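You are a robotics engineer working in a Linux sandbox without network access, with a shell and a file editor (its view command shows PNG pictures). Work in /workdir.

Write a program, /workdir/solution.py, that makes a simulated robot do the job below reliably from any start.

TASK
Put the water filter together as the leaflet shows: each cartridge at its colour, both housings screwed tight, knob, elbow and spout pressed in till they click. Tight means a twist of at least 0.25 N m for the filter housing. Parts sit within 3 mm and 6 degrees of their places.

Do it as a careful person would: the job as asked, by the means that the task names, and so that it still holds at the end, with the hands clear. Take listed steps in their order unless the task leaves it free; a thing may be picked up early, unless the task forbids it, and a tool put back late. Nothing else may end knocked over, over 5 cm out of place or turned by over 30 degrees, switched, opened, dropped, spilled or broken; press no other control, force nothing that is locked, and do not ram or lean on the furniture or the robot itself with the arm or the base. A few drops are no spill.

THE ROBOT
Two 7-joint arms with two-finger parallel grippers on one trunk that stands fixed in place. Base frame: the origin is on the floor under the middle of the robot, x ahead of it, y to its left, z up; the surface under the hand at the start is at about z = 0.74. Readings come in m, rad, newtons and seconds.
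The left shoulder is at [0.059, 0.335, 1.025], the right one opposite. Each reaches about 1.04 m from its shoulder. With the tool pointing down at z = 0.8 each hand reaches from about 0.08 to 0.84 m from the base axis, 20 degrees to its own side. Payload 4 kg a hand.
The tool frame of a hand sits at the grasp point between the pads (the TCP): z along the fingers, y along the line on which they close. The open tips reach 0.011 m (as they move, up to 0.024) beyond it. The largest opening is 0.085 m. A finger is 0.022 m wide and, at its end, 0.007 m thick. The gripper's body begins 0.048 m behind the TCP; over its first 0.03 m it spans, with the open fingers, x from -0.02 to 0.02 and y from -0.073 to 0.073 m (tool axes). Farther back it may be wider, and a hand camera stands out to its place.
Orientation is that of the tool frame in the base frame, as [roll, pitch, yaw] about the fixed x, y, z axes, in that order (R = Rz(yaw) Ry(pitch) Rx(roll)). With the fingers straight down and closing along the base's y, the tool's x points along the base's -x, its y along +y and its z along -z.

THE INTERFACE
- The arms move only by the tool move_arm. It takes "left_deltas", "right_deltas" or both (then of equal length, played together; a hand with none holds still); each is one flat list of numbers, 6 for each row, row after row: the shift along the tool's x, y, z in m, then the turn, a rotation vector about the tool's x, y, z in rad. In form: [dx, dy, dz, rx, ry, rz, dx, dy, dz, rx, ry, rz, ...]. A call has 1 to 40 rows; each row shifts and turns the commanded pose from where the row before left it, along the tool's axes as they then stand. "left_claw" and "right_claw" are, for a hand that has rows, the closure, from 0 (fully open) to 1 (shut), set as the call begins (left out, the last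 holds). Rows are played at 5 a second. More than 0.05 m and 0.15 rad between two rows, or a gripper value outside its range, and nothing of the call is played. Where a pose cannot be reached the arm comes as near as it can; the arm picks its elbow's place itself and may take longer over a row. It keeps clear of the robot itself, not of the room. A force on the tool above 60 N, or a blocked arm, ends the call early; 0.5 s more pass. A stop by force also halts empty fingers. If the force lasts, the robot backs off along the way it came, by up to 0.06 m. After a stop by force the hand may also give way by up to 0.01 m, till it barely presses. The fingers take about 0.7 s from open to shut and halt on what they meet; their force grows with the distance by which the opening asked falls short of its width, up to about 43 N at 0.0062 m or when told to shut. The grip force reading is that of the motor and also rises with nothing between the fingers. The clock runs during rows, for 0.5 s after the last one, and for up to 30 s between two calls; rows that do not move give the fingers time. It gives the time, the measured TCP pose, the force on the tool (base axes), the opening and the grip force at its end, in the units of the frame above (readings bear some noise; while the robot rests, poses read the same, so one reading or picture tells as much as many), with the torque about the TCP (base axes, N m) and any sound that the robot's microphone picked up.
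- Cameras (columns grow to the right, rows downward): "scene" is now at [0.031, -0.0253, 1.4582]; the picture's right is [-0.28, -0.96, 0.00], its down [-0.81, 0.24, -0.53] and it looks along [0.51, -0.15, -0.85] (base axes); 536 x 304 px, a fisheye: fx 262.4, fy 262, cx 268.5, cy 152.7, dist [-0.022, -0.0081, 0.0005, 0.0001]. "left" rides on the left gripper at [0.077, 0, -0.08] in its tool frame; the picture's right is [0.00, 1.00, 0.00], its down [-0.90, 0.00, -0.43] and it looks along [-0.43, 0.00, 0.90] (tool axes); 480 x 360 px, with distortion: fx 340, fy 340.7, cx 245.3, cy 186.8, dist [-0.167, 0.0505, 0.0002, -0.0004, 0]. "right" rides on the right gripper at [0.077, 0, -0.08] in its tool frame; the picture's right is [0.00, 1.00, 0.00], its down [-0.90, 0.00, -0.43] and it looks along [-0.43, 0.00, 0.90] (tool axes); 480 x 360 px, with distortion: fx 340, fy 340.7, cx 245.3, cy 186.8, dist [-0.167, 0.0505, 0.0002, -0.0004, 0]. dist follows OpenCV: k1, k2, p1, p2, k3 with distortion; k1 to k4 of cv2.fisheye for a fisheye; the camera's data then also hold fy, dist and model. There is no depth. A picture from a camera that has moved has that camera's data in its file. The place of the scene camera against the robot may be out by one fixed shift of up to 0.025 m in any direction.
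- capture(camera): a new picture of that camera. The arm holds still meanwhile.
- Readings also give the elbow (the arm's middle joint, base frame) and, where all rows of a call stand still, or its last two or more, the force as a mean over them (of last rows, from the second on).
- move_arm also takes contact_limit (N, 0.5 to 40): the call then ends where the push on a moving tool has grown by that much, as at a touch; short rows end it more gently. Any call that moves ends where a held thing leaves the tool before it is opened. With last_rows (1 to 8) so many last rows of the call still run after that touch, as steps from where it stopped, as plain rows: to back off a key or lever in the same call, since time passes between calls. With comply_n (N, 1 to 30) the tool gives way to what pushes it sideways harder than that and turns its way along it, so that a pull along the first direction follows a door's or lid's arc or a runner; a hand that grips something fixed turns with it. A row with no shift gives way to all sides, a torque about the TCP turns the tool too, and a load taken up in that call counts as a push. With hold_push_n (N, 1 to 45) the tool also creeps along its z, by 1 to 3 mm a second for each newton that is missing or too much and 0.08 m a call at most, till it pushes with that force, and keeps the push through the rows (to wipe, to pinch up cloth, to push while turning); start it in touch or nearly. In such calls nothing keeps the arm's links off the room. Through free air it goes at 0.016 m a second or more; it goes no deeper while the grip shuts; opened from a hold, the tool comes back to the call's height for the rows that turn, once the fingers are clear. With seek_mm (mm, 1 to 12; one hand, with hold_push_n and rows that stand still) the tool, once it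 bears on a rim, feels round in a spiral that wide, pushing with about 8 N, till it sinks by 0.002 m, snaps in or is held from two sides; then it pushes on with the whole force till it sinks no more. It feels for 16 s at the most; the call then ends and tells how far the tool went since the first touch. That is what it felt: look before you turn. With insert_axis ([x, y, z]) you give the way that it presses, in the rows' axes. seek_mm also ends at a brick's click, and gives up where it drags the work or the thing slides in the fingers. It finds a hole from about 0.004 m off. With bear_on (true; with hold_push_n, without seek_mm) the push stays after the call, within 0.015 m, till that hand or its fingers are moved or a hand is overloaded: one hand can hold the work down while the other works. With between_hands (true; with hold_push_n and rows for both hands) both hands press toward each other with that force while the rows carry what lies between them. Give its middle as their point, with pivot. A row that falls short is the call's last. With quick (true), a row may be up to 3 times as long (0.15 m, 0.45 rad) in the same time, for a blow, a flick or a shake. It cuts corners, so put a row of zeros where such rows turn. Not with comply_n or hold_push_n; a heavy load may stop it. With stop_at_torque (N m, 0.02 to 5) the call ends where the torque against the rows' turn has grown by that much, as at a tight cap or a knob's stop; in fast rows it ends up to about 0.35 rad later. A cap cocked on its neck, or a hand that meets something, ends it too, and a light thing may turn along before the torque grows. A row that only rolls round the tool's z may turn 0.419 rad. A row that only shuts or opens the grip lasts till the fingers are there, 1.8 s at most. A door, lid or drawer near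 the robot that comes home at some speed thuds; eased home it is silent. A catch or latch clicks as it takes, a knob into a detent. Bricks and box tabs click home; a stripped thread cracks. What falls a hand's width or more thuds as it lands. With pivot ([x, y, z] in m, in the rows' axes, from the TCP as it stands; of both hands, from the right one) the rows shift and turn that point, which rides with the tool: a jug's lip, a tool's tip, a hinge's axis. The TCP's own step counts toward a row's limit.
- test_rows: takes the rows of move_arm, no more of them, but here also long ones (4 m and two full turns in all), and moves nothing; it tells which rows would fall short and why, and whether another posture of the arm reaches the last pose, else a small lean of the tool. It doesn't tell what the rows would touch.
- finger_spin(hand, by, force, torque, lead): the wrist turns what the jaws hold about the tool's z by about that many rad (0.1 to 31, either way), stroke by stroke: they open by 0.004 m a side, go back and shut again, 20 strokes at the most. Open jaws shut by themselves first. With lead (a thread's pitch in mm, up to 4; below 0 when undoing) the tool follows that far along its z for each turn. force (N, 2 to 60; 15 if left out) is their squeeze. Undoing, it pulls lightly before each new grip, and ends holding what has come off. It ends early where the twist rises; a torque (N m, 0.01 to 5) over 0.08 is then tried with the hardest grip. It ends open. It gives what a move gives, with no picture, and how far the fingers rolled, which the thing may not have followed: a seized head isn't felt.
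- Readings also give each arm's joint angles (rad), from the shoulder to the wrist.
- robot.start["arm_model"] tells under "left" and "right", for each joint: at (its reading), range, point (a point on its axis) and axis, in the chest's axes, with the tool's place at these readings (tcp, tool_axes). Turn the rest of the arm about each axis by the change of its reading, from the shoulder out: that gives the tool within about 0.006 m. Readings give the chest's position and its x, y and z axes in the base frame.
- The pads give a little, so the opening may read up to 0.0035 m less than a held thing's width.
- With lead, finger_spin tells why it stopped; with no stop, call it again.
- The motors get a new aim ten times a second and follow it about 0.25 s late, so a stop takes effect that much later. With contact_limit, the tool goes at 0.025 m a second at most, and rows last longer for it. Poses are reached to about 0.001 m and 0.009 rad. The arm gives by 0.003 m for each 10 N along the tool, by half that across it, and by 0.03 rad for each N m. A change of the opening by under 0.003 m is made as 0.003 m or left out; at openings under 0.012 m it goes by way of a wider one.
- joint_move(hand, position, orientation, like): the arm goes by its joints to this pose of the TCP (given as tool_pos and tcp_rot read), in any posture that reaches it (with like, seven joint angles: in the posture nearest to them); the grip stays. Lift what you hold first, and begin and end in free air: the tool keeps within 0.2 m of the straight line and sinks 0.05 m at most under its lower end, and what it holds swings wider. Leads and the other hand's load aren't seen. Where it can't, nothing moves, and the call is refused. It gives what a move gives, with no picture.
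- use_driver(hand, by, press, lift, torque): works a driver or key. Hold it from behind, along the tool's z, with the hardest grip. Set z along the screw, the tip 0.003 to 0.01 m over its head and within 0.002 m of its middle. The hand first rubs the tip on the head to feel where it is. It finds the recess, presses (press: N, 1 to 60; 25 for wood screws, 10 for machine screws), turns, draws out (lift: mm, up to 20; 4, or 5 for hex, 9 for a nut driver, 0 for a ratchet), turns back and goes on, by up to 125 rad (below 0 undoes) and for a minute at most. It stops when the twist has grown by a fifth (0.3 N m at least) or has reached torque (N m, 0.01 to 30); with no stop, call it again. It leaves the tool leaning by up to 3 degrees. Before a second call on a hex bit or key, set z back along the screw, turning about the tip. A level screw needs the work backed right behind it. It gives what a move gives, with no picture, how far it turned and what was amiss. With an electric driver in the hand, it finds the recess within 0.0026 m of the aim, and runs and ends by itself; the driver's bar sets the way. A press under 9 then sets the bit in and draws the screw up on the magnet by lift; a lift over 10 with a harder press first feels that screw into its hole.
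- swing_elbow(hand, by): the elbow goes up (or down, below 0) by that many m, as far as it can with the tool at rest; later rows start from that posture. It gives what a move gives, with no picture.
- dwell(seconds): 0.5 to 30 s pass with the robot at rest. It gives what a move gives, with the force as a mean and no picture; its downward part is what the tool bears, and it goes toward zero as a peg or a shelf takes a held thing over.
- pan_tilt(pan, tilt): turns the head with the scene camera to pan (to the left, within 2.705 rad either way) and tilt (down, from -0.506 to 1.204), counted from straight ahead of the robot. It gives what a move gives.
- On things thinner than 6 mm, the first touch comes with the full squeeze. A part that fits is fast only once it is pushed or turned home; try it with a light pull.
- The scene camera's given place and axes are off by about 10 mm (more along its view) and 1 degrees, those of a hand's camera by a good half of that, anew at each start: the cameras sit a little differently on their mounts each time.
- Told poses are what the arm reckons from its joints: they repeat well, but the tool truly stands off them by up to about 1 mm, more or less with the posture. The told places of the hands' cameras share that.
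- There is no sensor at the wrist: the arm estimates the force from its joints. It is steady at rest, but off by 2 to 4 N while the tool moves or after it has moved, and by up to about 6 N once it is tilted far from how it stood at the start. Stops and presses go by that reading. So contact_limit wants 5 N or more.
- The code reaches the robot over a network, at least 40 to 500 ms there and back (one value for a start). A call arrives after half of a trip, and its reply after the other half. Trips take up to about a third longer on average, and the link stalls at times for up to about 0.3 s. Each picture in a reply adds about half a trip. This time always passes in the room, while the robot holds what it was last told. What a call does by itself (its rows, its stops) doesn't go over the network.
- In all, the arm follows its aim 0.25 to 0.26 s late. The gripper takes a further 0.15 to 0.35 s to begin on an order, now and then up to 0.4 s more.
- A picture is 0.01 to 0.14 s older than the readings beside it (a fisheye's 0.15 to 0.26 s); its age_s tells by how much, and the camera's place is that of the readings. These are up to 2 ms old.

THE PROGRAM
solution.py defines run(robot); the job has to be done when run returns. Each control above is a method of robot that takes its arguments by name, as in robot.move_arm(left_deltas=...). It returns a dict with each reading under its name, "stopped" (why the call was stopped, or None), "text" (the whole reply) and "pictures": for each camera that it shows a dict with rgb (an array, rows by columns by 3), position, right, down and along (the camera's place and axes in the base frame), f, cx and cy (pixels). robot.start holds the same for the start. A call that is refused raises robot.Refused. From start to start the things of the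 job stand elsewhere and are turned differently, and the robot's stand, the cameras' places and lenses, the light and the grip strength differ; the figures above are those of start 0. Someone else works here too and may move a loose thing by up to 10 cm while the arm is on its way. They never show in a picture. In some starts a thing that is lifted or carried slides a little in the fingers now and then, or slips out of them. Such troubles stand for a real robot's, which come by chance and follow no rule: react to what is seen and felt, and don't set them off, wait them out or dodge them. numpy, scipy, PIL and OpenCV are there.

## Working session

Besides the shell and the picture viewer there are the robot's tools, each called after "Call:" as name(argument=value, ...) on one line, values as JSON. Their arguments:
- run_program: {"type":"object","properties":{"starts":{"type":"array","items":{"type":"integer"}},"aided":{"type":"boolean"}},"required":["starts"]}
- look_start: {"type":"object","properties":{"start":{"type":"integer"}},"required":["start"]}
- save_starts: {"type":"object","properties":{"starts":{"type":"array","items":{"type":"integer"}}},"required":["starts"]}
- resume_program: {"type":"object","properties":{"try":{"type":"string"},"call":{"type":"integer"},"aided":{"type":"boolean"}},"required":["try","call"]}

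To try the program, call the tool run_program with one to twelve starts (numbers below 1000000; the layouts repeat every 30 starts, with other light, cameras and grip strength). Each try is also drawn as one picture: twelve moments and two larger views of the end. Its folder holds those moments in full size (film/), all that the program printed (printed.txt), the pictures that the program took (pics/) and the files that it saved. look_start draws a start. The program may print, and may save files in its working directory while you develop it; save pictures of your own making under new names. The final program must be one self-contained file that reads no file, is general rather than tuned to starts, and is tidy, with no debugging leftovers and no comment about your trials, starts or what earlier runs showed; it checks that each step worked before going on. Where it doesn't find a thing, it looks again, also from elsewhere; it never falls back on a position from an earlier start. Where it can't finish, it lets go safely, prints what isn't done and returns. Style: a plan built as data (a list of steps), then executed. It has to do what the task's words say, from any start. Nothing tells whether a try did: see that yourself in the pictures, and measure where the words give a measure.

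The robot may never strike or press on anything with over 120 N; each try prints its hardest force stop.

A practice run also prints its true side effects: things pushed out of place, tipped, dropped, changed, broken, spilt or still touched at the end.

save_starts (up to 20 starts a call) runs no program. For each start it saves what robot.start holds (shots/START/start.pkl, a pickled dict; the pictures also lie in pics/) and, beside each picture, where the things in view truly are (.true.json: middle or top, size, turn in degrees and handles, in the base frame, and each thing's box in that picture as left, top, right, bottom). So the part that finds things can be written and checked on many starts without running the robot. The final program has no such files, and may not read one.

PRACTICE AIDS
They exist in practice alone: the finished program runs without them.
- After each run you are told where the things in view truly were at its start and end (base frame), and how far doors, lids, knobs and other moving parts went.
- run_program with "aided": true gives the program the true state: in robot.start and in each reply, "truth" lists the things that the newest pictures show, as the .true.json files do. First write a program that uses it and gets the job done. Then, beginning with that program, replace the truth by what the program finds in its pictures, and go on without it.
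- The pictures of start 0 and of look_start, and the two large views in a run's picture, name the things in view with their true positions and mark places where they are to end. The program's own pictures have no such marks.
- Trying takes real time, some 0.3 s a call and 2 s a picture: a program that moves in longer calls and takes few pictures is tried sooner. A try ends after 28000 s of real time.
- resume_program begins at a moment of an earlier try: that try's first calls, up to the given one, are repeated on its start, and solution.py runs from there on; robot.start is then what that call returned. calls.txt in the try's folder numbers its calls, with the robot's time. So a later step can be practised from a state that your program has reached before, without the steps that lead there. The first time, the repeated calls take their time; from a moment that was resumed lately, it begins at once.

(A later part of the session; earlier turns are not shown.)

```bash
cd /workdir; wc -l src/* dev/*.py | tail -40; cat build.sh
```

```text
    31 dev/cal0.py
    42 dev/dims.py
     8 dev/dry.py
    40 dev/dry2.py
    67 dev/ds.py
    16 dev/e1.py
    46 dev/e2.py
    35 dev/e3.py
     8 dev/ed.py
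    13 dev/fz.py
    75 dev/geo.py
    43 dev/geo2.py
    12 dev/handchk.py
    36 dev/leaf.py
    13 dev/load.py
    41 dev/mock.py
    21 dev/ov.py
    12 dev/ov2.py
    40 dev/p1.py
    60 dev/p2.py
    11 dev/p3.py
    54 dev/plib.py
    24 dev/r1.py
    10 dev/r2.py
    11 dev/r3.py
    56 dev/rl.py
    12 dev/s1.py
     3 dev/s2.py
    25 dev/s3.py
     6 dev/show.py
    80 dev/spy.py
    21 dev/t1.py
    25 dev/t2.py
    39 dev/t3.py
    18 dev/t4.py
     8 dev/tint.py
     2 dev/x1.py
    11 dev/x2.py
    42 dev/xlib.py
  3323 total
#!/bin/sh
cd /workdir
if [ -n "$1" ]; then cat src/*.py dev/spy.py $2 > solution.py; else cat src/*.py > solution.py; fi
python3 -c "import ast;ast.parse(open('solution.py').read())" && wc -l solution.py
```

```bash
cd /workdir; cat src/75_job.py
```

```text
# ---------------------------------------------------------------- the work

STROKE, TWIST = 2.1, 0.5
DEEPER = {SEAL: 0.003, CENTRER: 0.0015}
WIPE = mm((-2, 5), (-2, 0.5), (1, -4), (2, -12))


def deviation(T, seat, kind):
    """How far a pose is from a seat: sideways, upwards, in its tilt and, unless the kind is round, in its turn."""
    D = inverse(seat) @ T
    return np.hypot(*D[:2, 3]), D[2, 3], angle_between(D[:3, 2], UP), 0.0 if kind.round else np.arctan2(D[1, 0], D[0, 0])


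class Job(Lookout):
    """Takes the parts up and fits them to the base."""

    def seat_of(self, step):
        return self.scene.base.T @ pose(p=mm(*step.seat))

    def at_seat(self, step, within):
        """The parts of the step's kind that are known to lie no farther than this beside its seat."""
        return [part for part in self.scene.parts if part.kind is step.kind and part.T is not None
                and deviation(part.T, self.seat_of(step), part.kind)[0] < within]

    def turned(self, step, T, angle):
        """A pose turned clockwise about a seat's axis, and lowered as by a thread."""
        axis = self.seat_of(step)
        return axis @ pose(about(2, -angle), -0.0005 * angle * UP) @ inverse(axis) @ T

    def look_at_seat(self, hand, step, height, wanted=2, keep_clear=()):
        """Views of a spot over a seat from so many sides, each set right by what it shows of the base.

        This hand stays where it is, the other one goes round if need be.
        """
        point, helper = mm(*step.seat) + height * UP, self.other(hand)
        spots = apply(self.scene.base.T, [point, point - min(height, 0.02) * UP])
        views = [self.view(one) for one in (hand, helper)[:wanted] if one.faces(spots[0])]
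        shown = self.scene.track_base(views, point)
        while len(shown) < wanted and len(views) < 4 and self.watch(helper, spots, [view.eye for view in views], keep_clear):
            views.append(self.view(helper))
            shown = self.scene.track_base(shown + views[-1:], point)
        if not shown:
            self.base_lost = True
            raise Mishap("the base is not where it was")
        return shown

    # Picking up, passing on and putting down.

    def close_in(self, hand, part, grip, distances, locate):
        """Nears a part along the fingers, measuring its place anew before each leg, and grips it."""
        for distance in distances:
            locate()
            if hand.feel(backed(part.T @ grip.T, distance)) > 0.004:
                raise Mishap(f"the {hand.side} hand met something on its way to the {part.kind.name}")
        hand.shut(grip.width)

    def take(self, hand, part, grip):
        way_out, views, planned = FITTINGS[part.kind].way_out, [], part.middle
        upright = part.T[2, 2] > 0.9995 and part.kind is not SEAL

        def locate():
            views.append(self.view(hand))
            share = self.scene.track(part, views, STANDING if upright else LYING)
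            if not share or np.linalg.norm(part.middle - planned) > 0.007:
                raise (Moved if share > 0.6 else Mishap)(f"the {part.kind.name} is not where it was")

        self.park(self.other(hand))
        hand.jaws(grip.opening)
        self.travel(hand, way_out(part.T @ grip.T))
        try:
            self.close_in(hand, part, grip, (0.035, -DEEPER.get(part.kind, 0.0)), locate)
        except Mishap as trouble:
            if not isinstance(trouble, Moved):
                part.lose()
            raise
        part.fast = self.scene.on_base(part) and hand.feel(shifted(hand.T, 0.015 * UP), force=12.0) > 0.006
        if part.fast:
            hand.jaws(grip.opening)
            raise Mishap(f"the {part.kind.name} is held fast")
        part.rest = part.T[:3, :3]
        hand.part, hand.grip, hand.refuge = part, grip, way_out(part.T @ grip.T)[-1]
        hand.retreat()

    def let_go(self, hand, release):
        hand.part = None
        hand.jaws(hand.grip.width + release)
        hand.refuge = backed(hand.T, 0.075)
        hand.retreat()

    def measure_grip(self, hand, views):
        part = hand.part
        part.T = hand.T @ inverse(hand.grip.T)
        if not self.scene.track(part, views, HELD, hand.T[:3, :3]):
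            raise Mishap(f"the {part.kind.name} cannot be made out in the fingers")
        hand.grip = hand.grip._replace(T=inverse(part.T) @ hand.T)

    def hand_over(self, giver, grip):
        """Holds the part out, so that the other hand takes it with this grip."""
        taker, part, count = self.other(giver), giver.part, 4000
        spots = pose(Rotation.random(count, self.chance).as_matrix(),
                     self.chance.uniform(mm(430, -150, 880), mm(700, 150, 1080), (count, 3)))
        ways = {giver: lambda T: [T, backed(T, 0.075)], taker: lambda T: [backed(T, 0.09), T]}
        cost = 3 * spots[:, 2, 3]
        for hand, held in (giver, giver.grip), (taker, grip):
            usable = np.isfinite(cost)
            tools = spots[usable] @ held.T
            cost[usable] += rated(hand, tools[None], [held[1:]], ways[hand], self.fixtures(part), 1.9, 0.03)[0]
            cost[usable] += 10 * np.maximum(0.15 - hand.outward * backed(tools, hand.arm.hand)[:, 1, 3], 0)
        if not np.isfinite(cost.min()):
            raise Mishap("the hands find no place to meet")
        self.park(taker)
        self.travel(giver, ways[giver](spots[cost.argmin()] @ giver.grip.T))
        taker.jaws(grip.opening)
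        self.travel(taker, ways[taker](part.T @ grip.T))
        self.close_in(taker, part, grip, (0.03, 0.0), lambda: self.measure_grip(giver, list(map(self.view, self.hands))))
        taker.part, taker.grip, taker.refuge = part, grip, None
        self.let_go(giver, FITTINGS[part.kind].release)

    def set_down(self, hand, planner=None):
        """Lays the held part on a free spot of the board; with a planner, on one from which it can be fitted."""
        part, board, count = hand.part, self.scene.board, 1500
        kind, fitting, upright = part.kind, FITTINGS[part.kind], self.chance.random(count) < 0.3
        R = about(2, self.chance.uniform(-np.pi, np.pi, count)) @ np.where(upright[:, None, None], np.eye(3), part.rest)
        T = pose(R, apply(board.T, self.chance.uniform(mm(-260, -120, 0), mm(260, 80, 0), (count, 3))) - R @ kind.middle)
        lowest = (apply(T, kind.balls[:, :3])[..., 2] - kind.balls[:, 3]).min(axis=1)
        T = shifted(T, (board.T[2, 3] + BOARD_TOP / 1000 + 0.002 - lowest)[:, None] * UP)
        obstacles = self.fixtures(part)
        around = Solids(self.scene.solids(part, board)[1:] + board.solids()[2:])
        room = (around.distance(apply(T, kind.balls[:, :3]), 0.1) - kind.balls[:, 3]).min(axis=1)
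        cost = rated(hand, (T @ hand.grip.T)[None], [hand.grip[1:]], fitting.way_out, obstacles, 1.65, 0.0)[0]
        cost += np.where(room > 0.015, -15 * room, np.inf) + upright * (3.0 if kind.stem else 0.3)
        cost += 4 * np.linalg.norm(T[:, :2, 3] - mm(550, 0), axis=1) + self.chance.random(count) * 0.5
        best = [k for k in np.argsort(cost)[:6] if np.isfinite(cost[k])]
        if not best:
            raise Mishap(f"there is no free spot for the {kind.name}")
        spot = T[next((k for k in best if planner and np.isfinite(planner.best_pick(T[k], obstacles)[0])), best[0])]
        tool = spot @ hand.grip.T
        self.park(self.other(hand))
        self.travel(hand, fitting.way_out(tool)[::-1])
        hand.feel(shifted(tool, -0.003 * UP))
        self.let_go(hand, fitting.release)
        if not self.scene.track(part, [self.view(hand)], ADRIFT):
            part.lose()

    # Fitting.

    def fetch(self, step, planner):
        """Picks up the part of the step's kind that suits its seat best; returns the hand that holds it."""
        options = []
        for part in self.at_seat(step, 0.04) or self.at_seat(step, np.inf):
            cost, hand, grip = planner.best_pick(part.T, self.fixtures(part))
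            if hand is None:
                cost, hand, grip = planner.any_pick(part.T, self.fixtures(part), self.chance)
                cost += 10
            towards_seat = np.sign(step.seat[0]) * place(inverse(self.scene.base.T), part.middle)[0]
            options.append((cost - 6 * towards_seat, hand, part, grip))
        _, hand, part, grip = min(options, key=lambda option: option[0])
        if hand is None:
            part.lose()
            raise Mishap(f"there is no way to grip the {part.kind.name}")
        self.take(hand, part, grip)
        return hand

    def bring(self, step):
        """Gets a part to the step's seat, passing it from hand to hand or laying it down anew if need be."""
        planner = Planner(self.hands, FITTINGS[step.kind], self.seat_of(step))
        for _ in range(5):
            hand = next((hand for hand in self.hands if hand.part), None)
            if hand is None:
                self.find_lost(step.kind)
                hand = self.fetch(step, planner)
            part, obstacles = hand.part, self.fixtures(hand.part)
            cost, tool = planner.best_seating(hand, hand.grip, obstacles)
            passing, grip = planner.best_taking(self.other(hand), hand.grip, obstacles) if cost > 1.5 else (np.inf, None)
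            if passing < cost:
                self.hand_over(hand, grip)
            elif np.isfinite(cost):
                self.insert(hand, step, tool)
                return part
            else:
                self.set_down(hand, planner)
        raise Mishap(f"the {step.kind.name} could not be got into a grip that fits")

    def line_up(self, hand, step, height, keep_clear):
        """Brings the held part right over its seat, at this height; returns the tool's pose that would seat it."""
        part, fitting = hand.part, FITTINGS[step.kind]
        for _ in range(4):
            self.measure_grip(hand, self.look_at_seat(hand, step, height, 2, keep_clear))
            seat = self.seat_of(step)
            if part.kind.round:
                seat = pose(frame(seat[:3, 2], part.T[:3, 0]), seat[:3, 3])
            tool = seat @ hand.grip.T
            aside, above, tilt, turn = deviation(part.T, seat, part.kind)
            cost = hand.rate([T[None] for T in fitting.way_in(tool)], hand_balls(hand.width), self.fixtures(part),
                             fitting.room - 0.002)
            if not np.isfinite(cost[0]):
                raise Mishap(f"the {part.kind.name} has shifted in the fingers")
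            hand.feel(shifted(tool, height * UP))
            if aside < 0.0018 and max(tilt, abs(turn)) < 0.04 and above < height + 0.006:
                break
        return tool

    def lower(self, hand, tool, height, enough):
        """Lowers the held part towards this height over its seat, feeling for the way in if it sticks."""
        for seeking in (False, True):
            if seeking:
                hand.seek()
                tool = pose(tool[:3, :3], np.r_[hand.T[:2, 3], tool[2, 3]])
            hand.feel(shifted(tool, height * UP))
            if hand.T[2, 3] - tool[2, 3] < enough:
                return
        raise Mishap(f"the {hand.part.kind.name} did not go in")

    def insert(self, hand, step, tool):
        part, fitting, watcher = hand.part, FITTINGS[step.kind], self.other(hand)
        way, seat = fitting.way_in(tool), self.seat_of(step)
        swept = [item for T in way[1:] for item in hand_solids(T, hand.width + 0.01)]
        self.park(watcher)
        self.travel(hand, way)
        heights = *fitting.entries, fitting.entries[0] + max(part.kind.heart[2] * bool(part.kind.stem), 0.015)
        self.watch(watcher, [place(seat, height * UP) for height in heights], [(way[1] @ hand.mount)[:3, 3]], swept)
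        for entry, following in zip(fitting.entries, (*fitting.entries[1:], None)):
            tool = self.line_up(hand, step, entry + 0.004, swept)
            if following:
                self.lower(hand, tool, following + 0.004, following + 0.01)
        self.lower(hand, tool, fitting.rest - 0.003, fitting.sunk)
        if fitting.push and not part.fast:
            hand.push(fitting.push)
        self.let_go(hand, fitting.release)

    def inspect(self, part, step):
        """Measures where a part lies that has been let go at its seat; how it is turned shows best from above."""
        heart = place(self.seat_of(step), part.kind.heart)
        hand = min(self.hands, key=lambda hand: np.linalg.norm(hand.T[:3, 3] - heart))
        if not part.kind.round:
            top = place(self.seat_of(step), 2 * part.kind.middle[2] * UP)
            self.aim_camera(hand, top, top + 0.17 * UP + LEEWAY / 2, 20 * np.linalg.norm(LEEWAY, axis=1))
        views = self.look_at_seat(hand, step, part.kind.heart[2])
        if not self.scene.track(part, views, SEATED if part.kind.stem else ADRIFT, elsewhere=[self.seat_of(step)]):
            part.lose()
            raise Mishap(f"the {part.kind.name} is not at its seat")

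    # Finishing what is on its seat but not yet home.

    def reach_over(self, part, step, offset, holds, gap, way=lambda T: [T]):
        """Brings the hand that is best placed just over a spot by a part's seat; returns it and the tool's pose there."""
        grips, seat = Grips(part.kind, holds, (gap,)), shifted(self.seat_of(step), offset)
        tools = seat @ grips.T
        costs = np.array([rated(hand, tools, grips.jaws, lambda T: [shifted(T, 0.06 * UP), *way(T)], self.fixtures(part), 0.8)
                          for hand in self.hands]) + grips.cost[:, None]
        if not np.isfinite(costs.min()):
            raise Mishap(f"no hand reaches the {part.kind.name} at its seat")
        side, *index = cheapest(costs)
        hand, grip = self.hands[side], grips.one(*index)
        self.park(self.other(hand))
        hand.jaws(grip.opening)
        self.travel(hand, [shifted(seat @ grip.T, 0.06 * UP), *way(seat @ grip.T)])
        self.look_at_seat(hand, step, 0.0, 1, hand_solids(seat @ grip.T, grip.opening))
        return hand, shifted(self.seat_of(step), offset) @ grip.T

    def slip_down(self, part, step):
        """Wipes the high side of a sealing ring over the edge of its boss, with the closed fingertips."""
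        out = unit((self.seat_of(step)[:3, 3] - place(part.T, 0.024 * UP)) * (1, 1, 0))
        hand, tool = self.reach_over(part, step, 0.023 * out + 0.018 * UP, from_above(0, 5.7, steepest=20), 0)
        first, *rest = (shifted(tool, r * out + z * UP) for r, z in WIPE)
        hand.feel(first)
        hand.feel(*rest, step=0.002, force=18.0)
        hand.retreat()

    def press_level(self, part, step):
        """Presses a centring ring down its peg, with a fingertip on either side of that."""
        hand, tool = self.reach_over(part, step, 0 * UP, from_above(15, FITTINGS[part.kind].top + 5.7, steepest=30), 0)
        hand.feel(shifted(tool, 0.012 * UP), shifted(tool, -0.003 * UP), force=12.0)
        hand.retreat()

    def swivel(self, part, step, angle):
        """Turns an elbow clockwise in its port."""
        hand, tool = self.reach_over(part, step, 0.001 * UP, from_above(14.6, 36.5), 8)
        if hand.feel(shifted(tool, 0.02 * UP), tool) > 0.004:
            raise Mishap(f"the fingers did not get round the {part.kind.name}")
        opening, rest = hand.opening, hand.force
        hand.shut(0.0146)
        count = int(abs(angle) / 0.05) + 1
        hand.rows([hand.giving_way(rest)] + [difference(tool, self.turned(step, tool, angle / count))] * count)
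        hand.jaws(opening)
        hand.retreat()

    def click_in(self, part, step):
        """Presses on a part's top with the closed fingertips, once it points the right way."""
        turn = deviation(part.T, self.seat_of(step), part.kind)[3]
        if abs(turn) > 0.045:
            return self.swivel(part, step, turn)
        hand, tool = self.reach_over(part, step, 0 * UP, from_above(0, FITTINGS[part.kind].top + 5.7, steepest=30), 0)
        clicks = hand.clicks
        hand.feel(shifted(tool, 0.015 * UP), shifted(tool, -0.003 * UP))
        if hand.clicks == clicks:
            hand.push(52.0)
        part.fast = part.fast or hand.clicks > clicks
        hand.retreat()

    def screw_tight(self, part, step):
        """Turns a housing down its thread, stroke by stroke, till it bears a firm twist."""
        def arc(angle):
            count = int(abs(angle) / 0.135) + 1
            return [difference(tool, self.turned(step, tool, angle / count))] * count

        height = deviation(part.T, self.seat_of(step), part.kind)[1]
        hand, tool = self.reach_over(part, step, height * UP, from_above(48.5, 90, 14, steepest=20), 6,
                                     lambda T: [self.turned(step, T, angle) for angle in np.linspace(0, STROKE, 5)])
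        if hand.feel(shifted(tool, 0.04 * UP), tool) > 0.004:
            raise Mishap("the fingers did not get round the housing")
        opening = hand.opening
        for _ in range(16):
            idle, rest, start = hand.torque[2], hand.force, hand.T
            hand.shut(0.048)
            stuck = hand.rows([hand.giving_way(rest)] + arc(STROKE), stop_at_torque=TWIST)["stopped"]
            for _ in range(10 if stuck else 0):
                if idle - hand.torque[2] > 1.3 * TWIST:
                    break
                hand.rows(arc(0.012)[0] + hand.giving_way(rest) / 2)
            loaded, easing = hand.torque[2], hand.giving_way(rest)
            hand.jaws(opening)
            part.fast = bool(stuck) and hand.torque[2] - loaded > 0.75 * TWIST
            if part.fast:
                break
            hand.rows([easing] + arc(-np.linalg.norm(difference(start, hand.T)[3:]) if stuck else -STROKE))
        hand.refuge = shifted(hand.T, 0.06 * UP)
        hand.retreat()

    # Steps.

    def is_on(self, part, step):
        """Whether a part is on its guide, if not yet home."""
        aside, above, tilt, turn = deviation(part.T, self.seat_of(step), part.kind)
        return (aside < 0.005 and above < FITTINGS[part.kind].sunk + 0.002 and abs(turn) < 0.5
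                and tilt < (0.45 if part.kind is SEAL else 0.15))

    def is_home(self, part, step):
        aside, above, tilt, turn = deviation(part.T, self.seat_of(step), part.kind)
        if step.fastened:
            return part.fast and max(aside, abs(above)) < 0.0035 and max(tilt, abs(turn)) < 0.15
        return aside < 0.003 and -0.005 < above < 0.002 and tilt < 0.09

    def advance(self, step, afresh):
        """Does what a step still lacks, and checks it; afresh, a part that lies on the seat is taken up again."""
        if self.base_lost:
            self.find_base()
        for hand in self.hands:
            if hand.part and afresh:
                self.set_down(hand)
        part = None
        if not any(hand.part for hand in self.hands):
            self.find_lost(step.kind)
            part = next(iter(self.at_seat(step, 0.012)), None)
        if part:
            self.inspect(part, step)
        stuck = part and not part.fast and (not step.finish or afresh and part.kind not in (SEAL, HOUSING))
        if not part or not self.is_home(part, step) and (stuck or not self.is_on(part, step)):
            part = self.bring(step)
            self.inspect(part, step)
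        for _ in range(3):
            if step.finish and self.is_on(part, step) and not self.is_home(part, step):
                step.finish(self, part, step)
                self.inspect(part, step)
        if not self.is_home(part, step):
            raise Mishap(f"the {part.kind.name} is not home")
        self.scene.join(part, pose(p=mm(*step.seat)))

    def recover(self):
        """Takes both hands back into free air."""
        self.keep_above(None)
        for hand in self.hands:
            if hand.part is None and hand.width < hand.opening - 0.002:
                hand.jaws(hand.opening)
            if hand.refuge is not None and np.linalg.norm(hand.T[:3, 3] - hand.refuge[:3, 3]) > 0.005:
                hand.play([hand.refuge], 0.02)

    def withdraw(self):
        """Lays down what is still held, and takes the hands clear."""
        for hand in self.hands:
            if hand.part:
                self.set_down(hand)
        for hand in self.hands:
            self.park(hand)
```

```bash
cd /workdir; cat src/60_motion.py src/70_lookout.py src/80_plan.py
```

```text
# ---------------------------------------------------------------- motion

SWIVELS = (0.0, 0.45, 0.9)
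TRUNK = post(0, 0, 0, 1200, 200, BLACK) + post(0, 0, 1200, 1580, 130, BLACK)


class Mishap(Exception):
    """Something did not go as planned; the step has to be taken up anew."""


class NoWay(Mishap):
    """A hand finds no way to where it should go, and has not moved."""


class Moved(Mishap):
    """A part has been seen clearly, but in another place than the plan was made for."""


def tool_pose(reading, side):
    return pose(Rotation.from_euler("xyz", reading[side + "_tcp_rot"]).as_matrix(), reading[side + "_tool_pos"])


class Hand:
    """One arm with its gripper and camera.

    While it holds a part, grip is the tool's pose in that part's frame with the jaws' widths.
    Its refuge is a free pose that it can return to along a straight line.
    """

    def __init__(self, robot, side, readings):
        start = robot.start
        self.robot, self.side, self.readings = robot, side, readings
        self.arm = Arm(start["arm_model"][side], pose(np.transpose(start["chest axes"]), start["chest position"]))
        self.outward = np.sign(self.arm.shoulder[1])
        self.camera = Camera(start["pictures"][side])
        self.mount = inverse(self.T) @ View(self.camera, start["pictures"][side]).told
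        self.part = self.grip = self.refuge = None
        self.opening, self.clicks = FULL_OPENING, 0

    @property
    def T(self):
        return tool_pose(self.readings, self.side)

    @property
    def q(self):
        return np.array(self.readings[self.side + "_joint angles"])

    @property
    def width(self):
        return float(np.clip(self.readings[self.side + "_gripper_width"], 0.0, FULL_OPENING))

    @property
    def force(self):
        return np.array(self.readings[self.side + "_wrist_force"])

    @property
    def torque(self):
        return np.array(self.readings[self.side + "_ft_torque"])

    def solids(self):
        """The hand and its arm, as something that hides things and stands in the other arm's way."""
        _, elbow, wrist = self.arm.forward(self.q)
        links = rod(1000 * self.arm.shoulder, 1000 * elbow, 55, BLACK) + rod(1000 * elbow, 1000 * wrist, 50, BLACK)
        return hand_solids(self.T, self.width) + links

    def balls(self):
        """Balls, in the tool's frame, that fill the hand and what it holds."""
        own = hand_balls(self.width)
        return own if self.part is None else np.r_[own, carried(inverse(self.grip.T), self.part.kind.balls)]

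    def faces(self, point):
        """Whether a point lies near enough before the camera to be measured."""
        p = place(inverse(self.T @ self.mount), point)
        return p[2] < 0.35 and self.camera.inside(self.camera.project(p), -60)

    # Planning.

    def gaps(self, T, elbow, wrist, balls, obstacles):
        """The room round each of the hand's balls and along the arm, for a stack of postures."""
        along = np.array([0.0, 0.2, 0.4, 0.6, 0.8, 1.0])[:, None]
        links = elbow[..., None, :] + along * (wrist - elbow)[..., None, :]
        small = balls[:, 3] < 0.015
        return np.concatenate([obstacles.distance(apply(T, balls[small, :3]), 0.05) - balls[small, 3],
                               obstacles.distance(apply(T, balls[~small, :3])) - balls[~small, 3] - 0.003,
                               obstacles.distance(links) - 0.06], axis=-1)

    def postures(self, paths):
        """For straight paths of tool poses (n, k, 4, 4): the cost of the best posture, its joints, elbow and wrist."""
        q, elbow, wrist, spare = (np.array(a) for a in zip(*(self.arm.sketch(paths, self.outward * swivel)
                                                             for swivel in SWIVELS)))
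        margin = np.minimum(self.arm.margin(q), np.abs(q[..., 5]) - 0.1).min(axis=-1)
        spare, jump = spare.min(axis=-1), np.abs(np.diff(q, axis=-2, prepend=q[..., :1, :])).max(axis=(-1, -2))
        cost = (np.maximum(0.6 - margin, 0) + 15 * np.maximum(0.04 - spare, 0) + 0.1 * jump
                + 0.04 * np.abs(q[..., 0, :] - self.q).max(axis=-1) + 0.1 * np.abs(np.array(SWIVELS) - 0.4)[:, None])
        cost[(margin < 0.15) | (spare < 0.008) | (jump > 1.2)] = np.inf
        pick = cost.argmin(axis=0), np.arange(len(paths))
        return cost[pick], q[pick], elbow[pick], wrist[pick]

    def rate(self, path, balls, obstacles, room=0.0007):
        """A cost for each of n paths, given as a list of stacks (n, 4, 4); endless where one cannot be followed."""
        paths, balls = np.stack(path, axis=1), balls[np.argsort(balls[:, 3])]
        cost, _, elbow, wrist = self.postures(paths)
        usable, fine = np.flatnonzero(np.isfinite(cost)), np.sum(balls[:, 3] < 0.004)
        for chunk in np.array_split(usable, len(usable) // 150 + 1):
            gaps = self.gaps(paths[chunk], elbow[chunk], wrist[chunk], balls, obstacles).min(axis=1)
            crowding = np.sum(np.maximum(1 - (gaps - room) / (0.007 + max(room, 0)), 0) ** 2, axis=1)
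            cost[chunk] += np.where(gaps.min(axis=1, initial=1.0) > room, 0.25 * np.sqrt(crowding), np.inf)
            cost[chunk] += 3 * np.maximum(1 - gaps[:, fine:].min(axis=1) / 0.01, 0) ** 2
            cost[chunk] += 25 * (0.04 - gaps[:, -6:].min(axis=1))
        return cost

    def route(self, goal, obstacles, chance):
        """Joint angles to pass on a way to the goal, found by growing a tree from either end.

        The way keeps clear of each group of obstacles, and comes close to one only where an end is close to it.
        """
        balls = self.balls()

        def room(q):
            return np.transpose([self.gaps(*self.arm.forward(q), balls, group).min(axis=-1) for group in obstacles])

        def free(a, b):
            q = np.linspace(a, b, int(np.linalg.norm((b - a) * [6, 6, 5, 5, 3, 3, 1]) / 0.1) + 3)
            from_ends = np.linalg.norm(q[:, None] - ends, axis=2, keepdims=True)
            needed = np.minimum(0.022, (end_room - 0.003 + 0.04 * from_ends).min(axis=1))
            return all(np.all(room(q[k::6]) > needed[k::6]) for k in (2, 5, 0, 3, 1, 4) if k < len(q))

        def sprout(q, towards):
            """A posture near q: with the tool higher up, or on the way to another one."""
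            if chance.random() < 0.6:
                T = self.arm.forward(q)[0]
                step = chance.normal(size=3) * 0.025 + chance.uniform(0, 0.15) * UP
                return self.arm.solve(backed(shifted(T, step), chance.uniform(-0.03, 0.06)), q)
            q = q + chance.random(7) * chance.random() * (towards - q)
            return q + chance.normal(size=7) * chance.uniform(0.03, 0.3) * [0.5, 0.5, 0.5, 0.7, 1, 1, 1]

        ends = np.array([self.q, goal])
        end_room = room(ends)
        trees = [[[q]] for q in ends]
        way = list(ends) if free(*ends) else None
        for turn in range(600):
            if way:
                break
            own, other = trees[turn % 2], trees[1 - turn % 2]
            stem = own[chance.integers(len(own))]
            aim = sprout(stem[-1], ends[1 - turn % 2])
            if aim is None or self.arm.margin(aim) < 0.1 or self.arm.sketch(self.arm.forward(aim)[0])[3] < 0.01:
                continue
            if free(stem[-1], aim):
                own.append(stem + [aim])
                nearest = sorted(other, key=lambda branch: np.linalg.norm(branch[-1] - aim))[:2]
                way = next(((own[-1] + branch[::-1])[::1 if turn % 2 == 0 else -1]
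                            for branch in (other[0], *nearest) if free(aim, branch[-1])), None)
        if not way:
            raise NoWay(f"no free way for the {self.side} hand")
        legs = []
        while len(way) > 1:
            way = way[next(k for k in range(len(way) - 1, 0, -1) if k == 1 or free(way[0], way[k])):]
            legs.append(way[0])
        return legs

    # Moving.

    def call(self, control, **arguments):
        reply = getattr(self.robot, control)(**arguments)
        self.readings.update(reply)
        part, click = self.part, "snap" in str(reply.get("heard"))
        self.clicks += click
        if part:
            part.T, part.fast = self.T @ inverse(self.grip.T), part.fast or click
            if self.width < self.grip.width - 0.0045:
                self.part = None
                part.lose()
                raise Mishap(f"the {part.kind.name} slipped out of the fingers")
        return reply

    def rows(self, rows, **options):
        return self.call("move_arm", **{self.side + "_deltas": np.ravel(rows).tolist()}, **options)

    def swing(self, q, splits=4):
        """Goes straight through the joints' space, in legs that keep the tool near a straight line."""
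        tools = self.arm.forward(np.linspace(self.q, q, 11))[0]
        track, T = tools[:, :3, 3], tools[-1]
        bow = np.linalg.norm(track - np.linspace(track[0], track[-1], 11), axis=1).max()
        if bow < 0.12 and track[:, 2].min() > min(track[0, 2], track[-1, 2]) - 0.03 or not splits:
            try:
                reply = self.call("joint_move", hand=self.side, position=T[:3, 3].tolist(), like=list(map(float, q)),
                                  orientation=Rotation.from_matrix(T[:3, :3]).as_euler("xyz").tolist())
            except self.robot.Refused:
                reply = None if splits else self.play(tools[1:], 0.03)
            if reply and reply["stopped"]:
                raise Mishap(f"the {self.side} arm was stopped: {reply['stopped']}")
            if reply:
                return
        self.swing((self.q + q) / 2, splits - 1)
        self.swing(q, splits - 1)

    def play(self, poses, step, turn=0.14, **options):
        """Moves the tool through these poses along straight lines, in rows no longer than step and turn."""
        rows, A = [], self.T
        for B in poses:
            shift, spin = np.split(difference(A, B), 2)
            n = int(max(np.linalg.norm(shift) / step, np.linalg.norm(spin) / turn)) + 1
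            rows += [np.r_[shift @ rotation(spin * k / n) / n, spin / n] for k in range(n)]
            A = B
        for first in range(0, len(rows), 40):
            reply = self.rows(rows[first:first + 40], **options)
            if reply["stopped"]:
                break
        return reply

    def slide(self, T, within=0.002, step=0.03):
        """Moves straight to a pose through free air, and makes up for what is missing."""
        for _ in range(3):
            reply = self.play([T], step)
            if reply["stopped"]:
                raise Mishap(f"the {self.side} arm was stopped: {reply['stopped']}")
            error = np.linalg.norm(difference(self.T, T) * [1, 1, 1, 0.05, 0.05, 0.05])
            if error < within:
                return
        if error > 0.005:
            raise Mishap(f"the {self.side} hand fell short of its aim")

    def retreat(self):
        self.slide(self.refuge, within=0.004)

    def feel(self, *poses, step=0.005, force=8.0):
        """Moves through poses till something is touched; returns how far short of the last one that was."""
        self.play(poses, step, contact_limit=force)
        return np.linalg.norm(self.T[:3, 3] - poses[-1][:3, 3])

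    def seek(self):
        """Feels round in a small spiral for the way down."""
        self.rows(np.zeros((6, 6)), hold_push_n=9.0, seek_mm=3.5, insert_axis=(-self.T[2, :3]).tolist())

    def push(self, most):
        """Presses straight down, ever harder, till something clicks, and eases off."""
        aim, rest, clicks = self.T, self.force, self.clicks
        for _ in range(20):
            load = self.force - rest
            if self.clicks > clicks or load[2] > most:
                break
            shift = np.r_[0.0001 * load[:2], -0.0015]
            if self.rows(np.r_[shift @ aim[:3, :3], 0, 0, 0])["stopped"]:
                return
            aim = shifted(aim, shift)
        self.rows(np.r_[difference(aim, self.T)[:3], 0, 0, 0])

    def giving_way(self, rest):
        """The row that takes the level load off the tool which has come on since it read this force."""
        return np.r_[0.00013 * ((self.force - rest) * (1, 1, 0)) @ self.T[:3, :3], 0, 0, 0]

    def shut(self, width):
        """Grips something that should be this wide."""
        self.rows(np.zeros(6), **{self.side + "_claw": 1.0})
        if abs(self.width - width) > 0.004:
            raise Mishap(f"the {self.side} hand closed to {1000 * self.width:.0f} mm, not to {1000 * width:.0f} mm")

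    def jaws(self, width):
        self.opening = width
        self.rows(np.zeros(6), **{self.side + "_claw": float(np.clip(1 - width / FULL_OPENING, 0, 1))})
# ---------------------------------------------------------------- going places and looking

LEEWAY = mm((0, 0, 0), (-50, 0, 0), (-100, 0, 0), (0, 50, 0), (0, -50, 0), (0, 0, 40), (-60, 0, 40), (50, 0, 0),
            (-150, 0, 40))
DOME = np.array([distance * np.array([np.cos(up) * np.cos(around), np.cos(up) * np.sin(around), np.sin(up)])
                 for distance, up, around in product((0.21, 0.28), np.radians([25, 40, 55, 72]), np.arange(16) * np.pi / 8)])


class Lookout:
    """The two hands, as they move about over the scene and take pictures of it."""

    def __init__(self, robot):
        readings = dict(robot.start)
        self.robot, self.chance = robot, np.random.default_rng(0)
        self.hands = [Hand(robot, side, readings) for side in ("left", "right")]
        self.scene = Scene(self.chance)
        self.unseen, self.base_lost = [], False

    def other(self, hand):
        return self.hands[1 - self.hands.index(hand)]

    def fixtures(self, *without):
        return Solids(TRUNK + self.unseen + self.scene.solids(*without))

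    def obstacles(self, hand, more=()):
        return Solids(self.fixtures(hand.part).items + self.other(hand).solids() + list(more))

    def keep_above(self, height):
        """Sets the height under which things may stand that have not been found."""
        self.unseen = block((200, -900, 0), (1300, 900, 1000 * height), TABLE, 0) if height else []

    def travel(self, hand, way):
        """Takes a hand to the first of some poses, in a posture from which it can go on through the rest."""
        cost, q, _, _ = hand.postures(np.array([way]))
        q = hand.arm.solve(way[0], q[0, 0]) if np.isfinite(cost[0]) else None
        if q is None:
            raise NoWay(f"the {hand.side} hand does not reach that far")
        known = TRUNK + self.scene.solids(hand.part) + self.other(hand).solids()
        route, hand.refuge = hand.route(q, [Solids(group) for group in (known, self.unseen) if group], self.chance), None
        for q in route:
            hand.swing(q)
        hand.refuge = hand.T

    def park(self, hand, first=True):
        """Takes a hand out of the way, after the other one if that hems it in."""
        spot = mm(400, 480 * hand.outward, 1130)
        if np.linalg.norm(hand.T[:3, 3] - spot) > 0.02:
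            T = pose(frame(-UP, (1, 0, 0)), spot) @ SPINS
            try:
                self.travel(hand, [T[hand.postures(T[:, None])[0].argmin()]])
            except NoWay:
                if not first:
                    raise
                self.park(self.other(hand), False)
                self.park(hand, False)

    def view(self, hand):
        picture = self.robot.capture(camera=hand.side)["pictures"][hand.side]
        return View(hand.camera, picture, hand.T, hand.solids() + self.other(hand).solids())

    def aim_camera(self, hand, target, eyes, costs, keep_clear=()):
        """Takes a hand's camera to the best of some places, facing the target; tells whether there was one."""
        rolls = SPINS[::2]
        T = (pose(frame(target - eyes), eyes)[:, None] @ rolls @ inverse(hand.mount)).reshape(-1, 4, 4)
        cost = hand.rate([T], hand.balls(), self.obstacles(hand, keep_clear), 0.015) + np.repeat(costs, len(rolls))
        wrists = backed(T, hand.arm.hand)[:, :3, 3]
        apart = hand.outward * (wrists[:, 1] - backed(self.other(hand).T, hand.arm.hand)[1, 3])
        cost += np.where(apart > 0.08, 10 * np.maximum(0.22 - apart, 0), np.inf)
        for _ in range(3):
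            best = cost.argmin()
            if not np.isfinite(cost[best]):
                break
            try:
                self.travel(hand, [T[best]])
                return True
            except NoWay:
                cost[np.linalg.norm(wrists - wrists[best], axis=1) < 0.12] = np.inf
        return False

    def tour(self, hand, stops):
        """The views from about these pairs of a target and an eye."""
        return [self.view(hand) for target, eye in stops
                if self.aim_camera(hand, target, eye + LEEWAY, 5 * np.linalg.norm(LEEWAY, axis=1))]

    def watch(self, hand, points, eyes_so_far, keep_clear=(), scale=1.0):
        """Takes a camera to where it sees some points freely, and from another side than the other eyes did."""
        target = np.mean(points, axis=0)
        spots = (np.array(points)[:, None] + 0.015 * np.r_[np.eye(3), -np.eye(3)[:2]]).reshape(-1, 3)
        eyes, things = target + scale * DOME, Solids(self.scene.solids())
        hands = Solids(self.other(hand).solids() + list(keep_clear))
        costs = 3 * np.linalg.norm(DOME, axis=1) + 0.5 * unit(DOME)[:, 2]
        for k, eye in enumerate(eyes):
            rays, reach = unit(spots - eye), np.linalg.norm(spots - eye, axis=1)
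            costs[k] += 3 * np.mean((things.cast(eye, rays)[0] < reach - 0.04) | (hands.cast(eye, rays)[0] < reach))
        for eye in eyes_so_far:
            costs += 1.5 * (unit(DOME) @ unit(eye - target)) ** 2
        return self.aim_camera(hand, target, eyes, costs, keep_clear)

    def wide_views(self, aside=0.0):
        stops = mm(((680, 50, 750), (480, 180, 1170)), ((740, 280, 750), (600, 180, 1150)),
                   ((520, 300, 750), (520, 440, 1170))) + aside * self.chance.normal(size=(3, 2, 3)) * (1, 1, 0)
        return [view for hand in self.hands for view in self.tour(hand, stops * (1, hand.outward, 1))]

    def close_views(self):
        """Views of both ends of the board, and of the base."""
        views, board = [], self.scene.board.T
        for hand in self.hands:
            side, middle = np.array([1, hand.outward, 1]), board[:3, 3]
            far, near = apply(board, mm((230, -130, 10), (230, 80, 10)) * (np.sign(board[1, 0]) * hand.outward, 1, 1))
            stops = [(far, far + mm(-100, 80, 320) * side), (near, near + mm(40, -100, 320) * side)]
            stops += [(middle + mm(0, 30, 50) * side, middle + eye * side)
                      for eye in mm((0, -80, 270), (-80, 80, 270), (30, 150, 260))]
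            views += self.tour(hand, stops)
            self.park(hand)
        return views

    def survey(self):
        """Finds the station, what stands round it and the loose parts."""
        scene = self.scene
        for hand in self.hands:
            if hand.T[2, 3] < 1.06:
                hand.slide(shifted(hand.T, (1.07 - hand.T[2, 3]) * UP))
        self.keep_above(1.012)
        for aside in (0.0, 0.04, 0.08):
            views = self.wide_views(aside)
            if scene.find_station(views) and scene.find_leaflet(views):
                break
        else:
            raise Mishap("the filter's base and its leaflet were not found")
        self.keep_above(0.905)
        views += self.close_views()
        scene.base.T, scene.board.T, _ = calibrate(views, scene.base.T, scene.board.T, (4, 3, 2, 2))
        scene.find_tray(views)
        for part in scene.parts:
            scene.find(part, views)
        self.keep_above(None)

    def views_round(self, point, count):
        """Views of a point from several sides."""
        views = []
        for hand in sorted(self.hands, key=lambda hand: -hand.outward * point[1]):
            self.park(self.other(hand))
            while len(views) < count and self.watch(hand, [point], [view.eye for view in views], scale=1.35):
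                views.append(self.view(hand))
            if views:
                break
        return views

    def find_base(self):
        """Looks for the base again after it has been moved."""
        self.keep_above(0.93)
        for hand in self.hands:
            self.park(hand)
        views = self.wide_views(0.02)
        self.keep_above(None)
        if not self.scene.find_base(views):
            raise Mishap("the base was not found")
        self.base_lost = False

    def find_lost(self, needed):
        """Looks for the parts whose places are not known: round where each was last seen, and then all over.

        Only for a part of the needed kind is a search that failed made again.
        """
        scene = self.scene
        for part in [part for part in scene.parts if part.T is None and (part.kind is needed or not part.hunted)]:
            part.hunted = True
            self.keep_above(0.86)
            views, near = [], part.last_seen
            if near is not None:
                near, part.last_seen = np.r_[near[:2], TABLE_HEIGHT + 0.03], None
                views = self.views_round(near, 3)
            if not (views and scene.find(part, views, near)):
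                for hand in self.hands:
                    self.park(hand)
                scene.find(part, views + self.wide_views(0.03) + self.close_views())
            self.keep_above(None)
        if all(part.T is None for part in scene.parts if part.kind is needed):
            raise Mishap(f"the {needed.name} was not found")


# ---------------------------------------------------------------- the plan

# A seat is given in the base's frame (mm). A fastened part counts as home only after its click or its twist.
Step = namedtuple("Step", "title kind seat finish fastened", defaults=(None, False))
WHITE_BOSS, ORANGE_BOSS = BOSSES["pleated"], BOSSES["resin"]
PLAN = [
    Step("sealing ring round the white boss", SEAL, (*WHITE_BOSS, DECK), Job.slip_down),
    Step("sealing ring round the orange boss", SEAL, (*ORANGE_BOSS, DECK), Job.slip_down),
    Step("pleated cartridge on the white boss", PLEATED, (*WHITE_BOSS, 58)),
    Step("resin cartridge on the orange boss", RESIN, (*ORANGE_BOSS, 58)),
    Step("centring ring on the pleated cartridge", CENTRER, (*WHITE_BOSS, 140), Job.press_level),
    Step("centring ring on the resin cartridge", CENTRER, (*ORANGE_BOSS, 140), Job.press_level),
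    Step("housing screwed over the pleated cartridge", HOUSING, (*WHITE_BOSS, 48), Job.screw_tight, True),
    Step("housing screwed over the resin cartridge", HOUSING, (*ORANGE_BOSS, 48), Job.screw_tight, True),
    Step("knob clicked onto the valve", KNOB, (*VALVE, 50), Job.click_in, True),
    Step("elbow clicked into the blue port", ELBOW, (*INLET, 46), Job.click_in, True),
    Step("spout clicked into the chrome port", SPOUT, (*OUTLET, 46), None, True),
]
ATTEMPTS = 10


def persist(job, title, action, attempts):
    """Tries an action, which is told the attempt's number, till it passes its own checks."""
    for attempt in range(attempts):
        try:
            if attempt:
                job.recover()
            action(attempt)
            return True
        except (Mishap, job.robot.Refused) as trouble:
            print(f"{title}: {trouble}")
    return False


def run(robot):
    job, to_do = Job(robot), list(PLAN)
    if persist(job, "survey", lambda attempt: job.survey(), 2):
        while to_do and persist(job, to_do[0].title, lambda attempt: job.advance(to_do[0], attempt % 3 == 2), ATTEMPTS):
            print("done:", to_do.pop(0).title)
    persist(job, "hands clear", lambda attempt: job.withdraw() if attempt else (job.recover(), job.withdraw()), 3)
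    for step in to_do:
        print("not done:", step.title)
```

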